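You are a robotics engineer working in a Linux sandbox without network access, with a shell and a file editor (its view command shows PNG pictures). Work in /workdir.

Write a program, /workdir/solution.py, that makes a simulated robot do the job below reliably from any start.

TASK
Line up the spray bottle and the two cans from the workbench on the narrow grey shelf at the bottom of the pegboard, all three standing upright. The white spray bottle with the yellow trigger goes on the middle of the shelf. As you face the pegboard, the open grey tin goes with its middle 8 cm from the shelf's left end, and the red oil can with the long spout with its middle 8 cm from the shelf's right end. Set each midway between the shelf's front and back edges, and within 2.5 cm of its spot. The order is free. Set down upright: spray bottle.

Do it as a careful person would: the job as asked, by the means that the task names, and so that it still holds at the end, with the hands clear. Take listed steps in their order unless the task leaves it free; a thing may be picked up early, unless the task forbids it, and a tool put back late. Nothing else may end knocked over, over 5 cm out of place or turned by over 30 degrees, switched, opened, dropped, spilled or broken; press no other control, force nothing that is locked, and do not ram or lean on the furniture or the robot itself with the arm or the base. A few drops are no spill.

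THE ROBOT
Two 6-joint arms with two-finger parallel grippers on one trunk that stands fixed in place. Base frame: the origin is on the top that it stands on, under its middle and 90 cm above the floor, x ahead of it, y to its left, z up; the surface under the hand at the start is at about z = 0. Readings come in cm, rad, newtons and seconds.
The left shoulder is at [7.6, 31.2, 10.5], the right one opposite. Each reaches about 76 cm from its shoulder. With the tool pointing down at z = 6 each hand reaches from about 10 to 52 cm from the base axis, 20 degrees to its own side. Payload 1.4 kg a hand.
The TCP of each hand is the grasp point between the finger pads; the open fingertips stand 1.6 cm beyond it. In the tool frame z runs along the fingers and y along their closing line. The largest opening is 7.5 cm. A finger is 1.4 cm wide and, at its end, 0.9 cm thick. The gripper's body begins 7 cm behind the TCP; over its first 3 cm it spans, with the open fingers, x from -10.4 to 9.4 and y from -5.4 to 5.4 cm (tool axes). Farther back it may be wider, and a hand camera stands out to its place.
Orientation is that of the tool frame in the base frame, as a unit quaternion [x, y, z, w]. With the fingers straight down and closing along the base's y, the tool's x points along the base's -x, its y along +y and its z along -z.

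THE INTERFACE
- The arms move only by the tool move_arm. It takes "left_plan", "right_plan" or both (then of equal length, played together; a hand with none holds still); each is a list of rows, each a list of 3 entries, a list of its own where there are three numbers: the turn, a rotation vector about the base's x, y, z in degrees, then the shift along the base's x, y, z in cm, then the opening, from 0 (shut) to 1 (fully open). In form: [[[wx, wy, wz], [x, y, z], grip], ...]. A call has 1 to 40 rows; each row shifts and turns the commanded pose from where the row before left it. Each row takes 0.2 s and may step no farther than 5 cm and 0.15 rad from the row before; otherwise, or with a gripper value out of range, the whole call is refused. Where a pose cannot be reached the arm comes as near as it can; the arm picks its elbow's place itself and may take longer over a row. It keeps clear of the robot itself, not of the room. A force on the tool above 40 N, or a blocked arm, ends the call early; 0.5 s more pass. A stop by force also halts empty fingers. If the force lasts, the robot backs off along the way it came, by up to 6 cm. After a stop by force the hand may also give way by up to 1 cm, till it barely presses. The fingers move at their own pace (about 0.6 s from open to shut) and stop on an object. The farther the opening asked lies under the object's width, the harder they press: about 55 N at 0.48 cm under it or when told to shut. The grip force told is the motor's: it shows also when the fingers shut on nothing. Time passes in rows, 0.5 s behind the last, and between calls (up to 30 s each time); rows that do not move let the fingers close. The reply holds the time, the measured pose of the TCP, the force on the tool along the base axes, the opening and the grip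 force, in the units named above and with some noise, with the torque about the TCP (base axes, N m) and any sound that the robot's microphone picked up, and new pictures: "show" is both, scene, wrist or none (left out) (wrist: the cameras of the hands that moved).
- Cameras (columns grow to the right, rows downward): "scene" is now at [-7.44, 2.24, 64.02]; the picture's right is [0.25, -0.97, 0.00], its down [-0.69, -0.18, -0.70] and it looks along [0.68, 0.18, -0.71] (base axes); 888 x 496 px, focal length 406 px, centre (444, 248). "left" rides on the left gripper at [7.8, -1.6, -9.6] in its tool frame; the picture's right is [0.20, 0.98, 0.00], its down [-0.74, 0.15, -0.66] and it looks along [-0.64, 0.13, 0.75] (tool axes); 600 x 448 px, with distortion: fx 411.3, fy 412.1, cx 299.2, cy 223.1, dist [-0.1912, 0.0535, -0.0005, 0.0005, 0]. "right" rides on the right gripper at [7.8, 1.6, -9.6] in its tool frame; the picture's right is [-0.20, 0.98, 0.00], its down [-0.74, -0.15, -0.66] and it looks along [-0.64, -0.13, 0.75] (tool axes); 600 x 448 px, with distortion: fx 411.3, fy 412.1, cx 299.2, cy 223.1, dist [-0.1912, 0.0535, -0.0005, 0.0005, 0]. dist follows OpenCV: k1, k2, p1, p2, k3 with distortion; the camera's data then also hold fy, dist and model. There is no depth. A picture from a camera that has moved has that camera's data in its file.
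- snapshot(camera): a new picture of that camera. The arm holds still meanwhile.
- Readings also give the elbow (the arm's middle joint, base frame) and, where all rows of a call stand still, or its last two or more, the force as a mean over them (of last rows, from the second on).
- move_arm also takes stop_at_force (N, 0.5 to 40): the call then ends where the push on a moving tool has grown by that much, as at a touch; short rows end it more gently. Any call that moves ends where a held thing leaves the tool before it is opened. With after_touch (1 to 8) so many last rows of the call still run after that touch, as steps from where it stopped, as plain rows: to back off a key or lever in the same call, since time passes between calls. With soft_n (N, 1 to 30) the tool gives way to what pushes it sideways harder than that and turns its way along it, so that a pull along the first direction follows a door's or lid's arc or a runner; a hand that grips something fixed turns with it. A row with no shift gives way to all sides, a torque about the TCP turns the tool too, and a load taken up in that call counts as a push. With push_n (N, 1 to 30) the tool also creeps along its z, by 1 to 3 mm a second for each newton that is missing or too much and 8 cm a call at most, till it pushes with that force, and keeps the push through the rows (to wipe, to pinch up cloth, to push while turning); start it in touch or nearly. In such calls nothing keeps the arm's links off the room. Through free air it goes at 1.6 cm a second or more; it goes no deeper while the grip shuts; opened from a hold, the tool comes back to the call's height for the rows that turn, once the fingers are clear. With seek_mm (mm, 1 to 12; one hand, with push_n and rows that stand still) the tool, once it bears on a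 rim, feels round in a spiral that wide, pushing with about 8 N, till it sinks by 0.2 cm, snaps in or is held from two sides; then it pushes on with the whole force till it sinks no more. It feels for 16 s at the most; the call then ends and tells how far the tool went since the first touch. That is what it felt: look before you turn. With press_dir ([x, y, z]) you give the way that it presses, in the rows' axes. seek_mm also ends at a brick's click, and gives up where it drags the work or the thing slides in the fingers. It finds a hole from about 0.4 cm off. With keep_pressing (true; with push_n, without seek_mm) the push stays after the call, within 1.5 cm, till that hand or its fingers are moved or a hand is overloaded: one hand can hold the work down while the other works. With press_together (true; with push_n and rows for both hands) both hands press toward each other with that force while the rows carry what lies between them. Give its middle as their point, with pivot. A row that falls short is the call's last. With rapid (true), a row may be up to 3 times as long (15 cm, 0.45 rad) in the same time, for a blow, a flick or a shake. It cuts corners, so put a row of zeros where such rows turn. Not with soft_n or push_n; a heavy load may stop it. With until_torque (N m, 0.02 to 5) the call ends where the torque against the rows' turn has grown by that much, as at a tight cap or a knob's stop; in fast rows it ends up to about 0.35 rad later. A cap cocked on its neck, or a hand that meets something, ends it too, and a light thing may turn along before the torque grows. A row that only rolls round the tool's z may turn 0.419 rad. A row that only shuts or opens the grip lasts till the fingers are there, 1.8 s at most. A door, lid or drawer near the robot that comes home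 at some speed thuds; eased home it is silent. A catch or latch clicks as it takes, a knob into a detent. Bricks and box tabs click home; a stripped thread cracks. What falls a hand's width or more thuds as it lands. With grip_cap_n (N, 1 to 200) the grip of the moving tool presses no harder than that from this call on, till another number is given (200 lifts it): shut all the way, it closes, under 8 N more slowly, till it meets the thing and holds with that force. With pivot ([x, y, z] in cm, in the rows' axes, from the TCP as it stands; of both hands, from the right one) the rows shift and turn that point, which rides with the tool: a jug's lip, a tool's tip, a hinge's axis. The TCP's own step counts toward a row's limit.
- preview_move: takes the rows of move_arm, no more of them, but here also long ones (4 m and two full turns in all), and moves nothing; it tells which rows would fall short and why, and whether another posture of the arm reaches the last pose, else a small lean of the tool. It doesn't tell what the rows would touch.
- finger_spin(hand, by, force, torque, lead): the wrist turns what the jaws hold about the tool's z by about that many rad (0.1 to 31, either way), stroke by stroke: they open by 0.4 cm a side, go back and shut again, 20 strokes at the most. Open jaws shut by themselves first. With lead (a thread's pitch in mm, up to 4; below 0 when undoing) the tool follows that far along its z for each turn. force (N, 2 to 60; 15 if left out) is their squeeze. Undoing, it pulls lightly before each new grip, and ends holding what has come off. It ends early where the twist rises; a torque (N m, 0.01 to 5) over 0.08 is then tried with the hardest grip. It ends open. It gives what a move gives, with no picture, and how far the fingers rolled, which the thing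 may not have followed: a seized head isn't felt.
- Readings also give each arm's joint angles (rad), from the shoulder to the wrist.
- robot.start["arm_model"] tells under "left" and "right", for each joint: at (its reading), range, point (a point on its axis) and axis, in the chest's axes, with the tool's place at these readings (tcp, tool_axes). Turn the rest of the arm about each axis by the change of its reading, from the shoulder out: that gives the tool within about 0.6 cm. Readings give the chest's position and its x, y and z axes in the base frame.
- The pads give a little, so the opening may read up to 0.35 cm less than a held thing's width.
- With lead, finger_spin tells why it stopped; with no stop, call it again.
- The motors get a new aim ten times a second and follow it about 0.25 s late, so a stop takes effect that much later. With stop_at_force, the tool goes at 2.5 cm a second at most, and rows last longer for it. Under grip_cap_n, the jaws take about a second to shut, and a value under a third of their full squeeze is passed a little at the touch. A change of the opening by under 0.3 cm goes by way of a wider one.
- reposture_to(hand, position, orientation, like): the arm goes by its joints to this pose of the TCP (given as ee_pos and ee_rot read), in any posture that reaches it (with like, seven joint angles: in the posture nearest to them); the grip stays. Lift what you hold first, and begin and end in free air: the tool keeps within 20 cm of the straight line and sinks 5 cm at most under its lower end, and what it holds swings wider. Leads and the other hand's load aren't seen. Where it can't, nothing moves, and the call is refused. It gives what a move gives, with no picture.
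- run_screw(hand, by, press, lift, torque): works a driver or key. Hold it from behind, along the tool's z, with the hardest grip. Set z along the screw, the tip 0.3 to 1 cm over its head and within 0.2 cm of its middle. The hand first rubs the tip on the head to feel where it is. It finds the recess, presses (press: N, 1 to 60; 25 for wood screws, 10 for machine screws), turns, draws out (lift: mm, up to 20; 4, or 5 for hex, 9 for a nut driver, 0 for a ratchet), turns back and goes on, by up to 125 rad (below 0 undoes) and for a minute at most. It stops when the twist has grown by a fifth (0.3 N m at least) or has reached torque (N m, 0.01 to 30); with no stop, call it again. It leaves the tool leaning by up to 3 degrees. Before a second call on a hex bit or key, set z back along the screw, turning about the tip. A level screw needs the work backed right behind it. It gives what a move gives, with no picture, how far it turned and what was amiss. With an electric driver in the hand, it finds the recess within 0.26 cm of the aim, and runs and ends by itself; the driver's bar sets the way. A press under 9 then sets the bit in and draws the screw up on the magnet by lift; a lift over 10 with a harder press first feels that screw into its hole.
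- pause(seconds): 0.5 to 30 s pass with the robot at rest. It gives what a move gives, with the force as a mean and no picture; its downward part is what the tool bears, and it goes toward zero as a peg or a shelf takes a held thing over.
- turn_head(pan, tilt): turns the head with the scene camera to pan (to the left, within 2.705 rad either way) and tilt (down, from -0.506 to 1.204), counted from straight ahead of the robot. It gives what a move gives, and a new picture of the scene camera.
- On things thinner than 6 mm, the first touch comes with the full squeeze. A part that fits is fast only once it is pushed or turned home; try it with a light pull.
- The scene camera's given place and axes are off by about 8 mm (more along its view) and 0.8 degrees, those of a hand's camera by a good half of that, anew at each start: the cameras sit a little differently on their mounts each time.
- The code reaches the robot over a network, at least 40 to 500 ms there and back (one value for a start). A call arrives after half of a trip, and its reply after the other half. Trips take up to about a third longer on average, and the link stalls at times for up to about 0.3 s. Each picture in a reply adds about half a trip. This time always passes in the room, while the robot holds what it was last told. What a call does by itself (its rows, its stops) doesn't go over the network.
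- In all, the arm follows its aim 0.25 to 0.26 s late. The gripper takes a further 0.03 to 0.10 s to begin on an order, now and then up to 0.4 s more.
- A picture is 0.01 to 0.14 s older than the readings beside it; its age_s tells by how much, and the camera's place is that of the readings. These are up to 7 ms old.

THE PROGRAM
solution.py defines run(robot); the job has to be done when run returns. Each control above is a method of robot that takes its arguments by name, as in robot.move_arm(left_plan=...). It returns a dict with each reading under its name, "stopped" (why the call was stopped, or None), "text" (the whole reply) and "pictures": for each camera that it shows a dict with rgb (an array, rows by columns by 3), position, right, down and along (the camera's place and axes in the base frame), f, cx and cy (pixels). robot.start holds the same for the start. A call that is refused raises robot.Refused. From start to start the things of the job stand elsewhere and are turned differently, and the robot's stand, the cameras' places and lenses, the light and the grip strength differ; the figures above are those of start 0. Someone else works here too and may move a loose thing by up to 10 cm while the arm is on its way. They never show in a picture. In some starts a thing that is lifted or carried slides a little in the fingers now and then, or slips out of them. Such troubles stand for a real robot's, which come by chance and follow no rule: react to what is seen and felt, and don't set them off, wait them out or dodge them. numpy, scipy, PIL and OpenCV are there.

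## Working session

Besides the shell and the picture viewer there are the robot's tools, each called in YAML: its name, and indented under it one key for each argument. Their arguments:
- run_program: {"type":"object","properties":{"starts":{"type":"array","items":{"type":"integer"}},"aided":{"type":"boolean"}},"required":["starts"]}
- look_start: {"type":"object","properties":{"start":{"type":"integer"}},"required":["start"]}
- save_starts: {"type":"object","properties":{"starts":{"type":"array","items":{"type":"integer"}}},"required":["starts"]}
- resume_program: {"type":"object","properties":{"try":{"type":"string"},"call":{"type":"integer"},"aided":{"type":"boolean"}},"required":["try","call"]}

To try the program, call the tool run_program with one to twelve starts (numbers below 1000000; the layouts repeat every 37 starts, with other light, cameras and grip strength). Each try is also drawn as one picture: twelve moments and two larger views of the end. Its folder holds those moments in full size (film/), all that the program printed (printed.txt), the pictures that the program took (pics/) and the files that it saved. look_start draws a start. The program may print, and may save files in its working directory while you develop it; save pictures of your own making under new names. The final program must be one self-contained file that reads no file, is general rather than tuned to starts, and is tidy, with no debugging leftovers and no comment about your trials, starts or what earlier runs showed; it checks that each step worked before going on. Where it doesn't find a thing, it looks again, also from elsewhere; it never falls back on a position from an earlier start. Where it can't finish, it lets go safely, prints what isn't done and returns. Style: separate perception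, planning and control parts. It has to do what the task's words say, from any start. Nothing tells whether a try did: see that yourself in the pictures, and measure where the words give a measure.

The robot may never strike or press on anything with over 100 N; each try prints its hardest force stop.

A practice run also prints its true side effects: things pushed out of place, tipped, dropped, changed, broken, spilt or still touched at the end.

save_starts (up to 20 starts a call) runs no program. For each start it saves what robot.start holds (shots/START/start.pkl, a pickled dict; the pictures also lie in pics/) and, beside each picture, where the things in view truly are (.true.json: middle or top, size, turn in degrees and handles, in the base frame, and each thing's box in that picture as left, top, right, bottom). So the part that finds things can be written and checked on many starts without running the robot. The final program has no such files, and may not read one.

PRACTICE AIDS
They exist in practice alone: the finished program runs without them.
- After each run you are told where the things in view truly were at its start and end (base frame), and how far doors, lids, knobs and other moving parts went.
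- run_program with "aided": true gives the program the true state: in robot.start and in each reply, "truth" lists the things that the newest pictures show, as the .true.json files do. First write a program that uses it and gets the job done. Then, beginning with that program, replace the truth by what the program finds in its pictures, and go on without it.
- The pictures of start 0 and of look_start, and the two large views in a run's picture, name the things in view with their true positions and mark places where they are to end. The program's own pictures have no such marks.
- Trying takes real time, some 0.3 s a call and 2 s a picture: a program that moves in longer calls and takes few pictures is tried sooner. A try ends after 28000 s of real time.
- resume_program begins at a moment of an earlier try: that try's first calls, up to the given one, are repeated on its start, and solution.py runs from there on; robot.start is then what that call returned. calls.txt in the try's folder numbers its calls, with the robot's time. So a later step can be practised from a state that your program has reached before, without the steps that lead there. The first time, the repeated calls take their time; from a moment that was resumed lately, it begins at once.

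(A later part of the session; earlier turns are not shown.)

```bash
cd /workdir; cat parts/10_base.py
```

```text
"""Line up the tin, the spray bottle and the oil can on the pegboard's shelf.

The file has four parts: models (shapes and kinematics), perception, planning
and control.  Lengths are in cm and angles in rad.  Poses are 4 x 4 matrices in
the base frame.  The pegboard's grid of holes is the common reference of the
head camera and the hand camera.
"""
import copy
import itertools
from collections import namedtuple
from contextlib import suppress

import cv2
import numpy as np
from scipy.ndimage import distance_transform_edt
from scipy.optimize import least_squares
from scipy.sparse import csr_matrix
from scipy.sparse.csgraph import dijkstra
from scipy.spatial import cKDTree
from scipy.spatial.transform import Rotation

deg = np.radians
UP = np.array([0.0, 0.0, 1.0])


# =============================================================================
# Models
# =============================================================================

def shift(offset):
    offset = np.asarray(offset, float)
    pose = np.tile(np.eye(4), offset.shape[:-1] + (1, 1))
    pose[..., :3, 3] = offset
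    return pose


def turn(axis, angle):
    """Rotation about the x (0), y (1) or z (2) axis."""
    angle = np.asarray(angle, float)
    pose = np.tile(np.eye(4), angle.shape + (1, 1))
    a, b = (axis + 1) % 3, (axis + 2) % 3
    pose[..., a, a] = pose[..., b, b] = np.cos(angle)
    pose[..., b, a] = np.sin(angle)
    pose[..., a, b] = -pose[..., b, a]
    return pose


def rigid(rotation, position):
    pose = shift(position)
    pose[:3, :3] = rotation.as_matrix()
    return pose


def inverse(pose):
    back = shift(np.zeros(pose.shape[:-2] + (3,)))
    back[..., :3, :3] = np.swapaxes(pose[..., :3, :3], -1, -2)
    return back @ shift(-pose[..., :3, 3])


def apply(pose, points):
    return points @ np.swapaxes(pose[..., :3, :3], -1, -2) + pose[..., None, :3, 3]


def nudge(pose, step):
    """The pose shifted by step[:3] and turned about its origin by step[3:]."""
    moved = pose.copy()
    moved[:3, :3] = Rotation.from_rotvec(step[3:]).as_matrix() @ pose[:3, :3]
    moved[:3, 3] += step[:3]
    return moved


def difference(pose, reference):
    """The step that nudges the reference onto the pose."""
    spin = Rotation.from_matrix(pose[:3, :3] @ reference[:3, :3].T)
    return np.r_[pose[:3, 3] - reference[:3, 3], spin.as_rotvec()]


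def distance(pose, other):
    return np.linalg.norm(pose[..., :3, 3] - other[..., :3, 3], axis=-1)


def heading(pose):
    return np.arctan2(pose[..., 1, 0], pose[..., 0, 0])


def lean(pose):
    return np.arccos(np.clip(pose[..., 2, 2], -1, 1))


def wrap(angle):
    return (angle + np.pi) % (2 * np.pi) - np.pi


def unit(vectors):
    return vectors / np.maximum(np.linalg.norm(vectors, axis=-1, keepdims=True), 1e-9)


def tool_pose(coords):
    """Pose from x, y, z, heading, bank and pitch below the horizon."""
    coords = np.asarray(coords, float)
    return (shift(coords[..., :3]) @ turn(2, coords[..., 3]) @ turn(0, coords[..., 4])
            @ turn(1, coords[..., 5] + np.pi / 2))


def tool_coords(pose):
    level = (pose @ turn(1, -np.pi / 2))[..., :3, :3]
    return np.concatenate([pose[..., :3, 3], np.stack([
        np.arctan2(-level[..., 0, 1], level[..., 1, 1]),
        np.arcsin(np.clip(level[..., 2, 1], -1, 1)),
        np.arctan2(-level[..., 2, 0], level[..., 2, 2])], -1)], -1)


# ---- The arm -----------------------------------------------------------------

FULL_OPENING = 7.5
WRIST_STIFFNESS = 1280.0    # N cm per rad

# Spheres (x, y, z, radius) that cover the links, each in its link's frame.
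UPPER_ARM = np.array([[0, 0, z, 4.0] for z in (5, 10, 15, 20)]
                     + [[0, y, 26.4, 4.6] for y in (-2, 2)])
FOREARM = np.array([[-6.5, y, 4, 4.0] for y in (-2, 2)]
                   + [[-6, 0, z, 4.0] for z in (8.5, 12.5, 16.5, 20.5, 24.5)])
WRIST = np.array([[0, 0, 3.5, 4.0], [-4.5, 0, 7.2, 3.6], [-7.3, 0, 7.2, 3.6]])
PALM = np.array([[-4.4, 0, z, 3.3] for z in (-10.5, -13.5, -16.6)]
                + [[x, y, -7.9, 1.7] for x in (-7.7, -5.3, -2.9, -0.6)
                   for y in (-3.5, -1.2, 1.2, 3.5)])
HAND_CAMERA = np.array([[8.0, 1.7, -10.6, 1.8]]
                       + [[x, 0.2 * x, 0.2 * x - 12.3, 0.9] for x in (0.8, 2.5, 4.2, 5.9)])
# A finger's spheres (x, z, radius) lie against the plane of its pad.
FINGER = np.array([
    [0.4, 1.15, 0.5], [0.3, 0.3, 0.6], [-0.7, 0.2, 0.6], [0.2, -0.8, 0.7], [-1.0, -0.9, 0.7],
    [-2.2, -0.8, 0.7], [0.0, -2.2, 0.9], [-1.7, -2.3, 0.9], [-3.5, -2.0, 0.9], [-0.2, -3.7, 1.15],
    [-2.6, -3.8, 1.15], [-5.2, -3.4, 1.15], [-0.3, -5.3, 1.3], [-2.6, -5.3, 1.3],
    [-4.9, -5.3, 1.3], [-7.1, -4.9, 1.3], [-9.1, -5.4, 1.3]])
# Cross-sections of a finger: z, its back and front x, and its thickness.
FINGER_SECTIONS = [(1.55, -0.5, 0.58, 0.27), (0.1, -1.76, 0.75, 0.4), (-1.3, -2.73, 0.83, 0.57),
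                   (-5.0, -4.72, 0.96, 1.94), (-6.5, -6.2, 1.17, 1.94)]
FOOT_RADIUS = 5.5
# The robot keeps these points at the hand camera farther from the arm's foot than their size asks for.
GUARDED, GUARD_HEIGHT, GUARD_RADIUS = np.linspace([6.5, -1.4, 0], [11.2, -1.8, -10.3], 5), 6.1, 8.7
HEAD_POST, POST_RADIUS = np.array([[0, 0, 0], [-6.5, 0, 65.0]]), 3.5


def finger_spheres(opening):
    x, z, radius = FINGER.T
    return np.vstack([np.c_[x, side * (opening / 2 + radius), z, radius] for side in (-1, 1)])


class Arm:
    """Kinematics of one arm.  Its joint angles are zero with the arm straight up."""

    JOINTS = [0, 1, 3, 4, 5, 6]
    STRAIGHT = np.array([0, 0, 0, 0, np.pi / 2, 0])

    def __init__(self, start, side):
        self.side = side
        model = start["arm_model"][side]
        at, axes, points, ranges = (np.array(model[key], float)[self.JOINTS]
                                    for key in ("at", "axis", "point", "range"))
        mirror = np.sign(axes[0, 2])
        self.signs = np.array([mirror, 1, 1, 1, mirror, mirror])
        self.limits = np.sort(self.signs * (ranges.T - self.STRAIGHT), axis=0)
        pose, places = shift(start["chest position"]), []
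        for angle, axis, point in zip(self.STRAIGHT - at, unit(axes), points):
            places.append(apply(pose, point)[0])
            pose = pose @ rigid(Rotation.from_rotvec(angle * axis), point) @ shift(-point)
        foot, shoulder, elbow, wrist, cross, roll = places
        self.foot = foot * [1, 1, 0]
        cross = np.r_[roll[:2], cross[2]]
        chain = [self.foot, shoulder, elbow, wrist, cross, apply(pose, np.array(model["tcp"]))[0]]
        self.links = np.diff(chain, axis=0) * [1, 0, 1]
        self.palm = np.vstack([PALM, HAND_CAMERA * [1, mirror, 1, 1]])
        # The true arm differs from the read one by a shift of its foot and by joint offsets.
        self.error = np.zeros(9)

    def read_joints(self, reading):
        angles = np.array(reading[self.side + "_joint angles"])[self.JOINTS]
        return self.signs * (angles - self.STRAIGHT)

    def read_pose(self, reading):
        return rigid(Rotation.from_quat(reading[self.side + "_ee_rot"]),
                     reading[self.side + "_ee_pos"])

    def frames(self, joints):
        """Frames of upper arm, forearm, wrist and tool."""
        q = np.moveaxis(joints, -1, 0)
        upper = shift(self.foot) @ turn(2, q[0]) @ shift(self.links[0]) @ turn(1, q[1])
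        fore = upper @ shift(self.links[1]) @ turn(1, q[2])
        wrist = fore @ shift(self.links[2]) @ turn(1, q[3])
        tool = wrist @ shift(self.links[3]) @ turn(0, q[4]) @ turn(2, q[5]) @ shift(self.links[4])
        return upper, fore, wrist, tool

    def solve(self, pose):
        """Joint angles for tool poses, and whether the arm is long enough."""
        cross = (pose @ shift(-self.links[4]))[..., :3, 3] - self.foot
        swing = np.arctan2(cross[..., 1], cross[..., 0])
        local = turn(2, -swing) @ pose
        dip = np.arctan2(local[..., 0, 2], local[..., 2, 2]) % (2 * np.pi)
        out = (np.hypot(cross[..., 0], cross[..., 1]) - self.links[0, 0]
               - self.links[3, 2] * np.sin(dip))
        high = cross[..., 2] - self.links[0, 2] - self.links[3, 2] * np.cos(dip)
        upper, fore = np.linalg.norm(self.links[1:3], axis=1)
        cosine = (out ** 2 + high ** 2 - upper ** 2 - fore ** 2) / (2 * upper * fore)
        bend = np.arccos(np.clip(cosine, -1, 1))
        shoulder = (np.arctan2(out, high)
                    - np.arctan2(fore * np.sin(bend), upper + fore * np.cos(bend)))
        elbow = bend - np.arctan2(self.links[2, 0], self.links[2, 2])
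        joints = np.stack([swing, shoulder, elbow, dip - shoulder - elbow,
                           -np.arcsin(np.clip(local[..., 1, 2], -1, 1)),
                           np.arctan2(local[..., 1, 0], local[..., 1, 1])], -1)
        return joints, np.abs(cosine) < np.cos(0.25)

    def true_frames(self, joints, error=None):
        error = self.error if error is None else error
        return [shift(error[:3]) @ frame for frame in self.frames(joints + error[3:])]

    def true_pose(self, read_pose, error=None):
        return self.true_frames(self.solve(read_pose)[0], error)[-1]

    def joints_for(self, pose):
        """Joint readings that put the tool truly at the poses, and their slack to the limits."""
        joints, reached = self.solve(shift(-self.error[:3]) @ pose)
        joints = joints - self.error[3:]
        slack = np.minimum(joints - self.limits[0], self.limits[1] - joints).min(-1)
        return joints, np.where(reached, slack, -1.0)

    def sag(self, joints, weight):
        """How far the soft joints of the wrist give under a weight in the hand."""
        _, _, wrist, tool = self.frames(joints)
        lever, give = tool[..., :3, 3] - wrist[..., :3, 3], np.zeros(joints.shape)
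        give[..., 3] = np.cross(lever, wrist[..., :3, 1])[..., 2]
        give[..., 4] = np.cross(lever - self.links[3, 2] * wrist[..., :3, 2], wrist[..., :3, 0])[..., 2]
        return give * weight / WRIST_STIFFNESS

    def hand_spheres(self, opening):
        return np.vstack([self.palm, finger_spheres(opening)])

    def spheres(self, joints, opening):
        """Centres and radii of the spheres that cover the arm; the hand's come last."""
        parts = UPPER_ARM, FOREARM, WRIST, self.hand_spheres(opening)
        centres = [apply(frame, part[:, :3]) for frame, part in zip(self.true_frames(joints), parts)]
        return np.concatenate(centres, -2), np.concatenate([part[:, 3] for part in parts])

    def pieces(self, reading):
        """The spheres that cover the arm at a reading, in groups with a convex outline."""
        centres, radii = self.spheres(self.read_joints(reading), reading[self.side + "_grip_width"])
        ends = np.cumsum([len(UPPER_ARM), len(FOREARM), len(WRIST), 3, len(PALM) - 3,
                          len(HAND_CAMERA), len(FINGER)])
        foot = self.foot + np.outer([2, self.links[0, 2]], UP), np.full(2, FOOT_RADIUS - 1)
        return list(zip(np.split(centres, ends), np.split(radii, ends))) + [foot]


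# ---- The pegboard and what is fixed around it ----------------------------------
# Board frame: on the bench under the middle of the board's face, x into the board.

HOLE_PITCH = 2.54
HOLE_COLUMNS, HOLE_ROWS = 32, 24
FIRST_HOLE = np.array([-15.5 * HOLE_PITCH, 16.28])
SHELF_LENGTH, SHELF_DEPTH, SHELF_TOP, LIP_TOP = 48.0, 9.8, 25.8, 27.2
BENCH_LEFT_END = 13.0

# Boxes as (x from, x to, y from, y to, z from, z to).
SHELF = np.array([[-SHELF_DEPTH, 0, -SHELF_LENGTH / 2, SHELF_LENGTH / 2, 25.0, SHELF_TOP],
                  [-SHELF_DEPTH, 0.2 - SHELF_DEPTH, -SHELF_LENGTH / 2, SHELF_LENGTH / 2, 25.0, LIP_TOP]])
SUPPORTS = np.vstack([SHELF, [[0, 100, -40, 40, 15, 77],                # board
                              [1, 100, -200, 200, 0, 200]]])            # wall
FITTINGS = np.array([[-8.5, 0, 11.1, 11.7, 44.5, 47.1],                 # lower hooks
                     [-8.5, 0, -11.7, -11.1, 44.5, 47.1],
                     [-8.5, 0, 29.5, 34.0, 44.0, 47.1],
                     [-8.5, 0, -34.0, -29.5, 44.0, 47.1],
                     [-10.5, 0, -34.0, 34.0, 64.0, 68.0],               # upper hooks
                     [-2.6, -1.2, -18.1, -14.9, 48.4, 66.0],            # spanner
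                     [-6.0, 0, 26.0, 38.0, 55.0, 68.0],                 # roll of tape
                     [-22.0, 1, -200, -44.0, 50.0, 60.0],               # wall shelf
                     [-19.5, -1.5, -78.5, -55.5, 0, 2.2]])              # bench scale


def on_shelf(pose):
    return pose[..., 2, 3] > SHELF_TOP / 2


def standing(pose):
    return lean(pose) < deg(45)


def surface_under(poses):
    """The places on the shelf or the bench under poses."""
    places = poses[..., :3, 3].copy()
    places[..., 2] = SHELF_TOP * on_shelf(poses)
    return shift(places)


def stood_up(pose):
    """The pose made upright on the shelf or the bench."""
    return surface_under(pose) @ turn(2, heading(pose))


def box_distance(points, boxes, limit):
    """Distance of each point from the nearest box, up to a limit; negative inside."""
    points = np.ascontiguousarray(np.moveaxis(points, -1, 0), np.float32)
    flat = points.reshape(3, -1)
    near = ((boxes[:, 0::2] < flat.max(1) + limit) & (boxes[:, 1::2] > flat.min(1) - limit)).all(1)
    nearest = np.full(points.shape[1:], limit, np.float32)
    for box in boxes[near].astype(np.float32):
        x, y, z = (np.maximum(box[2 * k] - points[k], points[k] - box[2 * k + 1]) for k in range(3))
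        outside = np.sqrt(np.maximum(x, 0) ** 2 + np.maximum(y, 0) ** 2 + np.maximum(z, 0) ** 2)
        nearest = np.minimum(nearest, outside + np.minimum(np.maximum(np.maximum(x, y), z), 0))
    return nearest


# ---- The things ----------------------------------------------------------------
# A thing's frame lies in the middle of its foot.  It is made of convex parts, and
# a part is a stack of closed rings of points.

Part = namedtuple("Part", "colour rings")


def loft(colour, profile, count=32):
    """Part from rows of z, the half axes of an oval, and how much it bulges toward a rectangle."""
    angles = np.linspace(0, 2 * np.pi, count, endpoint=False)
    return Part(colour, np.array([
        np.c_[np.c_[a * np.cos(angles), b * np.sin(angles)] * (1 + bulge * np.sin(2 * angles[:, None]) ** 2),
              np.full(count, z)] for z, a, b, bulge in profile]))


def lathe(colour, profile, count=32):
    """Part from rows of z and radius."""
    return loft(colour, [(z, radius, radius, 0) for z, radius in profile], count)


def slab(colour, outline, width):
    """Part from an outline in x and z, and a width in y."""
    x, z = np.array(outline, float).T
    return Part(colour, np.array([np.c_[x, np.full(len(x), y), z] for y in (-width / 2, width / 2)]))


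def tube(colour, path):
    """Parts along rows of x, z and radius."""
    path = np.array(path, float)
    along = unit(np.gradient(path[:, :2], axis=0))
    angles = np.linspace(0, 2 * np.pi, 8, endpoint=False)
    rings = np.array([np.c_[x + r * dz * np.cos(angles), r * np.sin(angles), z - r * dx * np.cos(angles)]
                      for (x, z, r), (dx, dz) in zip(path, along)])
    return [Part(colour, rings[k:k + 2]) for k in range(len(path) - 1)]


def finger_parts(opening):
    fingers = np.array([[[(x, side * (opening / 2 + y), z)
                          for x, y in ((back, 0), (front, 0), (front, thickness), (back, thickness))]
                         for z, back, front, thickness in FINGER_SECTIONS] for side in (-1, 1)])
    return [Part("dark", rings[k:k + 2]) for rings in fingers for k in range(len(rings) - 1)]


def box_corners(box):
    return np.array(list(itertools.product(box[0:2], box[2:4], box[4:6])), float)


def thin_out(points, spacing):
    return points[np.unique(np.round(points / spacing), axis=0, return_index=True)[1]]


def skin(rings, open_top):
    """Points that cover a part's surface closely."""
    def subdivide(rows):
        counts = np.ceil(np.linalg.norm(np.diff(rows, axis=0), axis=-1).max(-1) / 0.2).astype(int)
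        return np.concatenate([np.linspace(a, b, n + 1) for a, b, n in zip(rows, rows[1:], counts)])

    middles = np.broadcast_to(rings.mean(1, keepdims=True), rings.shape)
    sheet = subdivide(np.concatenate([middles[:1], rings] + ([] if open_top else [middles[-1:]])))
    sheet = np.swapaxes(sheet, 0, 1)
    return subdivide(np.concatenate([sheet, sheet[:1]])).reshape(-1, 3)


class Thing:
    """A thing of the job: its spot along the shelf, weight, centre of mass, shape and ways to lie."""

    CELL, REACH = 0.4, 9.0

    def __init__(self, name, spot, weight, balance, rolls, parts, open_top=False):
        self.name, self.spot, self.weight, self.parts = name, spot, weight, parts
        self.points = thin_out(np.vstack([skin(part.rings, open_top) for part in parts
                                          if len(part.rings) > 1]), 0.25)
        self.outline = thin_out(self.points, 1.8)
        self.height = self.points[:, 2].max()
        self.middle = self.height / 2 * UP
        self.corner = self.points.min(0) - self.REACH
        free = np.ones(self.cells(self.points.max(0) + self.REACH) + 1, bool)
        free[tuple(self.cells(self.points).T)] = False
        self.field = distance_transform_edt(free, self.CELL).astype(np.float32)
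        self.lying = np.array([self.on_side(deg(roll), balance) for roll in rolls])

    def lowered(self, poses):
        """The poses, moved up or down till the thing just touches z = 0."""
        return shift(-apply(poses, self.points)[..., 2].min(-1)[..., None] * UP) @ poses

    def on_side(self, roll, balance):
        """How the thing comes to lie with its middle over the origin, at a roll about its axis."""
        poses = self.lowered(turn(1, deg(np.arange(80, 125))) @ turn(2, roll))
        pose = poses[np.argmin(apply(poses, [balance * UP])[:, 0, 2])]
        return shift(-apply(pose, self.middle)[0] * [1, 1, 0]) @ pose

    def cells(self, points):
        return np.rint((points - self.corner) / self.CELL).astype(int)

    def gap(self, points):
        """Distance of points, given in the thing's frame, from its surface."""
        cells = np.moveaxis(self.cells(points), -1, 0)
        return self.field.flat[np.ravel_multi_index(cells, self.field.shape, mode="clip")]


END_SPOT = SHELF_LENGTH / 2 - 8.0
TIN = Thing("grey tin", END_SPOT, 1.0, 2.5, [0], [
    lathe("grey", [(0, 4.28), (6.05, 4.25)], 48),
    lathe("hollow", [(6.05, 4.25)], 48)], open_top=True)
BOTTLE = Thing("spray bottle", 0.0, 5.3, 8.3, [0, 90, 180, 270], [
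    loft("white", [(0, 3.8, 2.25, 0.08), (0.5, 4.0, 2.62, 0.08), (7.6, 4.0, 2.62, 0.08), (8.8, 3.8, 2.35, 0.08),
                   (11.0, 2.4, 1.9, 0.04), (13.4, 1.47, 1.47, 0)]),
    lathe("white", [(13.4, 1.35), (15.95, 1.35)]),
    lathe("yellow", [(15.95, 1.6), (18.0, 1.6)]),
    lathe("yellow", [(18.0, 1.05), (19.2, 1.05)]),
    slab("white", [(-4.35, 20.35), (-0.9, 19.2), (3.65, 19.2), (3.0, 21.4), (2.3, 21.85), (-4.35, 22.3)], 2.3),
    slab("white", [(1.45, 19.2), (3.25, 18.1), (4.0, 18.3), (3.65, 19.2)], 2.3),
    slab("yellow", [(-5.65, 20.55), (-4.4, 20.55), (-4.4, 22.0), (-5.65, 22.0)], 1.47),
    slab("yellow", [(-4.05, 19.9), (-4.55, 17.6), (-3.95, 17.6), (-3.45, 19.8)], 1.25),
    slab("yellow", [(-4.55, 17.6), (-4.3, 15.5), (-3.85, 15.5), (-3.95, 17.6)], 1.25)])
OIL_CAN = Thing("oil can", -END_SPOT, 0.9, 2.8, range(0, 360, 60), [
    lathe("red", [(0, 3.83), (0.3, 3.88), (1.2, 3.8), (2.2, 3.62), (3.2, 3.3), (4.0, 3.0), (4.7, 2.5),
                  (5.3, 1.98), (6.05, 0.92)]),
    lathe("steel", [(6.05, 1.18), (6.8, 1.18)], 16),
    *tube("steel", [(0, 6.8, 0.27), (0, 11.0, 0.27), (0.15, 13.5, 0.23), (0.85, 15.7, 0.2),
                    (2.1, 17.5, 0.18), (3.9, 18.7, 0.13)])])
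THINGS = (TIN, BOTTLE, OIL_CAN)
```

```bash
cd /workdir; cat parts/40_hand.py; cat parts/50_job.py
```

```text
# =============================================================================
# Control
# =============================================================================

class Mishap(Exception):
    """A step did not work."""


class Hand:
    """Moves the working arm through true poses and keeps its latest readings."""

    MOST_ROWS = 40
    MOST_LEAD, MOST_LAG = deg(3.0), 4.5

    def __init__(self, robot, arm):
        self.robot, self.arm = robot, arm
        self.reading = dict(robot.start)
        self.command = arm.read_pose(self.reading)
        self.opening, self.weight = FULL_OPENING, 0.0
        # The joints come to rest short of their command, which therefore lies this much beyond.
        self.lead = np.zeros(6)

    def sensed(self, name):
        return self.reading[f"{self.arm.side}_{name}"]

    @property
    def pose(self):
        return self.arm.true_pose(self.arm.read_pose(self.reading))

    def bear(self, weight):
        self.weight, self.lead = weight, np.zeros(6)

    def aims(self, poses):
        """The joint angles to ask for, so that the tool with its load truly comes to the poses."""
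        joints = self.arm.joints_for(poses)[0]
        return joints - self.arm.sag(joints, self.weight) + self.lead

    def play(self, commands, **options):
        """Send commanded poses as rows."""
        for first in range(0, len(commands), self.MOST_ROWS):
            batch = [self.command, *commands[first:first + self.MOST_ROWS]]
            rows = [[np.degrees(step[3:]).tolist(), step[:3].tolist(), self.opening / FULL_OPENING]
                    for step in map(difference, batch[1:], batch)]
            try:
                self.reading.update(self.robot.move_arm(**{self.arm.side + "_plan": rows}, **options))
            except self.robot.Refused as refusal:
                raise Mishap(f"a move was refused ({refusal})") from refusal
            # After a call that ends early, the rows go on from where the arm has got to.
            early = self.reading["stopped"] or "out of reach" in self.reading["text"]
            self.command = self.arm.read_pose(self.reading) if early else batch[-1]
            lag = difference(batch[-1], self.arm.frames(self.aims(self.pose))[-1])
            if self.reading["stopped"] or np.linalg.norm(lag * METRIC) > self.MOST_LAG:
                self.lead = np.zeros(6)
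                raise Mishap(f"a move ended early ({self.reading['stopped'] or 'the arm fell short'})")

    def follow(self, route, pace, **options):
        """Go through tool poses, easing in and out, at up to pace cm a row."""
        route = np.array([self.pose, *route])
        steps = np.array(list(map(difference, route[1:], route)))
        way = np.r_[0, np.cumsum(np.linalg.norm(steps * METRIC, axis=1) + 1e-6)]
        lag = self.arm.solve(self.command)[0] - self.aims(self.pose)
        count = int((way[-1] + 30 * np.linalg.norm(lag)) / pace) + 3
        speed = np.minimum(np.minimum(np.arange(count) + 0.5, count - 0.5 - np.arange(count)), 2.5)
        shares = np.cumsum(speed) / speed.sum()
        stops = np.interp(shares * way[-1], way, np.arange(len(way)))
        begun = np.minimum(stops.astype(int), len(steps) - 1)
        poses = np.array([nudge(route[k], (stop - k) * steps[k]) for k, stop in zip(begun, stops)])
        self.play(self.arm.frames(self.aims(poses) + np.outer(1 - shares, lag))[-1], **options)

    def settle(self, pose, tolerance):
        """Make up for what the joints' friction leaves."""
        for _ in range(3):
            if np.linalg.norm(difference(pose, self.pose) * METRIC * [1, 1, 1, 0.6, 0.6, 0.6]) < tolerance:
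                return
            miss = self.arm.joints_for(pose)[0] - self.arm.joints_for(self.pose)[0]
            self.lead = np.clip(self.lead + 0.8 * miss, -self.MOST_LEAD, self.MOST_LEAD)
            aim = self.arm.frames(self.aims(pose))[-1]
            self.play([nudge(self.command, share * difference(aim, self.command)) for share in (0.4, 0.8, 1.0)])

    def move(self, pose, pace, tolerance):
        self.follow([pose], pace)
        self.settle(pose, tolerance)

    def set_opening(self, opening):
        self.opening = opening
        self.play([self.command] * 2)

    def look(self, cameras):
        self.play([self.command], show=cameras)
        return self.reading


HEAD_POSES = [(0.35, 0.7), (0.35, 1.1), (0.35, 0.45), (0.7, 0.7), (0.0, 0.7), (-0.4, 0.8)]
MOST_STEPS, MOST_MISHAPS = 50, 14
LEG_STEPS = 11


class Job:
    """Fetches one thing after the other, and looks again after every step."""

    def __init__(self, robot):
        self.robot, self.world = robot, World(robot.start)
        self.hand = Hand(robot, self.world.arm)
        self.transfer = None        # the transfer under way
        self.grip = None            # the tool's pose in the frame of the thing that it holds
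        self.way_out = None         # where the tool goes straight to before it is free to travel

    # ---- Looking -----------------------------------------------------------------

    def turn_head(self, pan, tilt):
        self.hand.reading.update(self.robot.turn_head(pan=pan, tilt=tilt))
        return self.world.head_gauge(self.hand.reading)

    def find_board(self):
        if not any(self.turn_head(*pose) for pose in HEAD_POSES):
            raise Mishap("the pegboard was not found")

    def check_things(self, gauge):
        """Make sure that the things which are not in the hand still stand as they did."""
        before = {thing: pose for thing, pose in self.world.poses.items()
                  if self.grip is None or thing is not self.transfer.thing}
        self.world.update([gauge], before)
        for thing, pose in before.items():
            if thing not in self.world.poses or distance(pose, self.world.poses[thing]) > 1.2:
                raise Mishap(f"the {thing.name} is not where it was thought to be")

    def check_grip(self, gauges):
        """Find how the thing lies in the fingers now.  Gives how far it has slid."""
        thing, before = self.transfer.thing, self.grip
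        if self.hand.sensed("grip_width") < 0.15:
            self.grip = None
            self.hand.bear(0.0)
            self.world.let_fall(thing)
            raise Mishap(f"the {thing.name} is not in the fingers")
        if self.world.tool_doubt(self.hand.reading)[:3].max() > 0.35:
            gauges = gauges[:1]
        fit = self.world.sight_held(thing, self.grip, gauges, self.hand.reading)
        self.grip = inverse(fit.pose) @ self.hand.pose
        self.world.poses[thing] = fit.pose
        return np.abs(apply(inverse(before), thing.outline) - apply(inverse(self.grip), thing.outline)).max()

    def sight(self, rest, gauge):
        """Where the thing to be taken stands, as the hand camera sees it."""
        fit = self.world.sight(self.transfer.thing, rest, gauge, self.hand.reading)
        if fit.quality < POOR_FIT or fit.seen < 0.12:
            raise Mishap(f"the hand camera does not show the {self.transfer.thing.name}")
        return fit.pose

    def look(self):
        """Look with both cameras; the hand's picture tells where the tool truly is."""
        if self.world.mount is None:
            return [None, self.world.head_gauge(self.hand.look("scene"))]
        reading = self.hand.look("both")
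        return [self.world.hand_gauge(reading), self.world.head_gauge(reading)]

    def watch(self):
        """Look, and give up the present plan if anything has moved."""
        gauges = self.look()
        if self.grip is not None and self.check_grip(gauges) > 1.5:
            raise Mishap(f"the {self.transfer.thing.name} has slid in the fingers")
        self.check_things(gauges[1])
        return gauges

    def survey(self):
        """Go to a lookout and find the things from there; if need be, from other places too."""
        unseen = list(THINGS)
        for lookout in look_poses(self.world):
            self.travel(lookout, self.rise())
            if self.world.mount is None:
                self.world.calibrate_mount(self.hand.look("wrist"))
            self.world.recount_holes()
            unseen = self.world.update(self.look()[1:], unseen, thorough=True)
            if not unseen:
                return
        for pose in HEAD_POSES[1:]:
            unseen = self.world.update([self.turn_head(*pose)], unseen, thorough=True)
            if not unseen:
                break
        self.turn_head(*HEAD_POSES[0])

    # ---- Moving ------------------------------------------------------------------

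    def back_out(self):
        if self.way_out is not None:
            way_out, self.way_out = self.way_out, None
            self.hand.move(way_out, 0.7, 0.5)

    def rise(self):
        """Take the empty hand above whatever may stand unseen.  Gives the height that it clears."""
        self.back_out()
        way = plan_rise(Space(self.world, self.hand.opening), self.hand.pose, BOTTLE.height)
        if way is None:
            return 0.0
        if len(way) > 1:
            self.hand.follow(way[1:], 1.2)
        return BOTTLE.height

    def travel(self, goal, floor=0.0):
        """Go to a pose by a planned route, and look after every leg of it."""
        self.back_out()
        if self.grip is None:
            route = plan_route(Space(self.world, self.hand.opening, floor=floor), self.hand.pose, goal)
        else:
            space = Space(self.world, self.transfer.hold.width, self.transfer.thing)
            route = plan_route(space, self.hand.pose, goal, inverse(self.grip))
        if not route:
            raise Mishap("no free way was found")
        for count, leg in enumerate(np.array_split(route, len(route) // LEG_STEPS + 1)):
            if count:
                self.watch()
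            self.hand.follow(leg, 2.0 if self.grip is None else 1.5)
            self.hand.settle(leg[-1], 0.8)

    def pick(self):
        """Come to the thing, steering by the hand camera, and grip it."""
        world, hand, (_, thing, hold, grasp, _) = self.world, self.hand, self.transfer
        rest = world.poses[thing]
        hand.set_opening(opening_at(hold, rest))
        entry = best_entries(Space(world, hand.opening, thing), rest[None], (rest @ grasp)[None])[0][0]
        self.travel(entry)
        approach = entry[:3, 3] - (rest @ grasp)[:3, 3]
        rest = self.sight(rest, self.watch()[0])
        for share in (1.0, 0.5, 0.0):
            for _ in range(3):
                self.way_out = shift(approach) @ rest @ grasp
                hand.move(shift(share * approach) @ rest @ grasp, 0.8, 0.2)
                if share < 1:
                    rest = self.sight(rest, world.hand_gauge(hand.look("wrist")))
                if distance(shift(share * approach) @ rest @ grasp, hand.pose) < 0.3 + 0.4 * share:
                    break
        self.grip = inverse(rest) @ hand.pose
        hand.set_opening(0.0)
        self.check_grip([world.hand_gauge(hand.look("wrist"))])
        self.way_out = None
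        hand.bear(thing.weight)
        hand.move(raised(world, world.poses[thing]) @ self.grip, 0.6, 0.4)

    def choose_rest(self, choices, wanted):
        """How to set down the held thing, by the first choice of spots and stance that can be met."""
        for spots, stance in choices:
            rest = plan_rest(self.world, self.transfer.hold, self.grip, spots, stance, wanted)
            if rest is not None:
                return rest, (spot_under(rest), stance)
        raise Mishap(f"the {self.transfer.thing.name} cannot be set down there as it is held")

    def deliver(self):
        """Carry the held thing to its place, or else to the bench, set it down and let go."""
        world, hand, (_, thing, _, grasp, target) = self.world, self.hand, self.transfer
        self.check_grip(self.look())
        spots, held = bench_spots(world), world.settled(thing, world.poses[thing])
        rest, choice = self.choose_rest([(spot_under(target), target), (spots, np.eye(4)), (spots, held)],
                                        target @ grasp)
        self.travel(standing_off(world, rest) @ self.grip)
        self.watch()
        for stage in (standing_off, raised, hovering):
            for _ in range(4):
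                if distance(stage(world, rest), world.poses[thing]) < (0.3 if stage is hovering else 0.7):
                    break
                rest, _ = self.choose_rest([choice], rest @ self.grip)
                hand.move(stage(world, rest) @ self.grip, 0.6, 0.2)
                self.check_grip(self.look())
            self.way_out = None if stage is standing_off else raised(world, rest) @ self.grip
        hand.follow([rest @ self.grip], 0.4)
        hand.bear(0.0)
        hand.follow([shift(-0.3 * UP) @ rest @ self.grip], 0.4)
        self.check_grip(self.look())
        foot = thing.parts[0].rings[0]
        if (apply(world.poses[thing], foot) - apply(rest, foot))[:, 2].max() > 0.9:
            hand.bear(thing.weight)
            raise Mishap(f"the {thing.name} has not come down flat")
        self.release()

    def lower_in_place(self):
        """As a last resort, lower the held thing straight down till it bears, and let go."""
        thing = self.transfer.thing
        lowest = apply(self.hand.pose @ inverse(self.grip), thing.points)[:, 2].min()
        self.world.let_fall(thing)
        drop = lowest - surface_under(self.world.poses[thing])[2, 3]
        with suppress(Mishap):
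            self.hand.follow([shift(-drop * UP) @ self.hand.pose], 0.5, stop_at_force=20)
        self.hand.bear(0.0)
        self.release()

    def release(self):
        world, hand, thing = self.world, self.hand, self.transfer.thing
        rest = world.settled(thing, world.poses[thing])
        hand.set_opening(opening_at(self.transfer.hold, rest))
        self.grip, world.poses[thing] = None, rest
        self.way_out = best_entries(Space(world, hand.opening, thing), rest[None], hand.pose[None])[0][0]

    def advance(self):
        """Do the next transfer, or the rest of the present one.  False if nothing is left to do."""
        if self.grip is None:
            self.survey()
            things = [thing for thing in THINGS if not in_place(self.world, thing)]
            if not things:
                return False
            self.transfer = choose_transfer(self.world, [thing for thing in things if thing in self.world.poses])
            if self.transfer is None:
                raise Mishap("what is left is out of sight or out of reach")
            self.pick()
        self.deliver()
        return True

    def wind_up(self):
        """Set down on the bench what the hand still holds, and take the hand clear."""
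        if self.grip is not None:
            spots = bench_spots(self.world)
            nearest = spots[np.argmin(distance(spots, self.hand.pose))]
            self.transfer = self.transfer._replace(target=nearest @ turn(2, heading(self.transfer.target)))
            with suppress(Mishap):
                self.deliver()
        if self.grip is not None:
            self.lower_in_place()
        self.survey()

    def run(self):
        self.find_board()
        mishaps = 0
        for _ in range(MOST_STEPS):
            try:
                if not self.advance():
                    return
                mishaps = 0
            except Mishap as mishap:
                print(f"Looking again: {mishap}.")
                mishaps += 1
                if mishaps == MOST_MISHAPS:
                    break
        self.wind_up()


def run(robot):
    job = Job(robot)
    try:
        job.run()
    except Mishap as mishap:
        print(f"Stopped: {mishap}.")
    for thing in THINGS:
        if not in_place(job.world, thing):
            print(f"Not done: the {thing.name} does not stand on its spot.")
```

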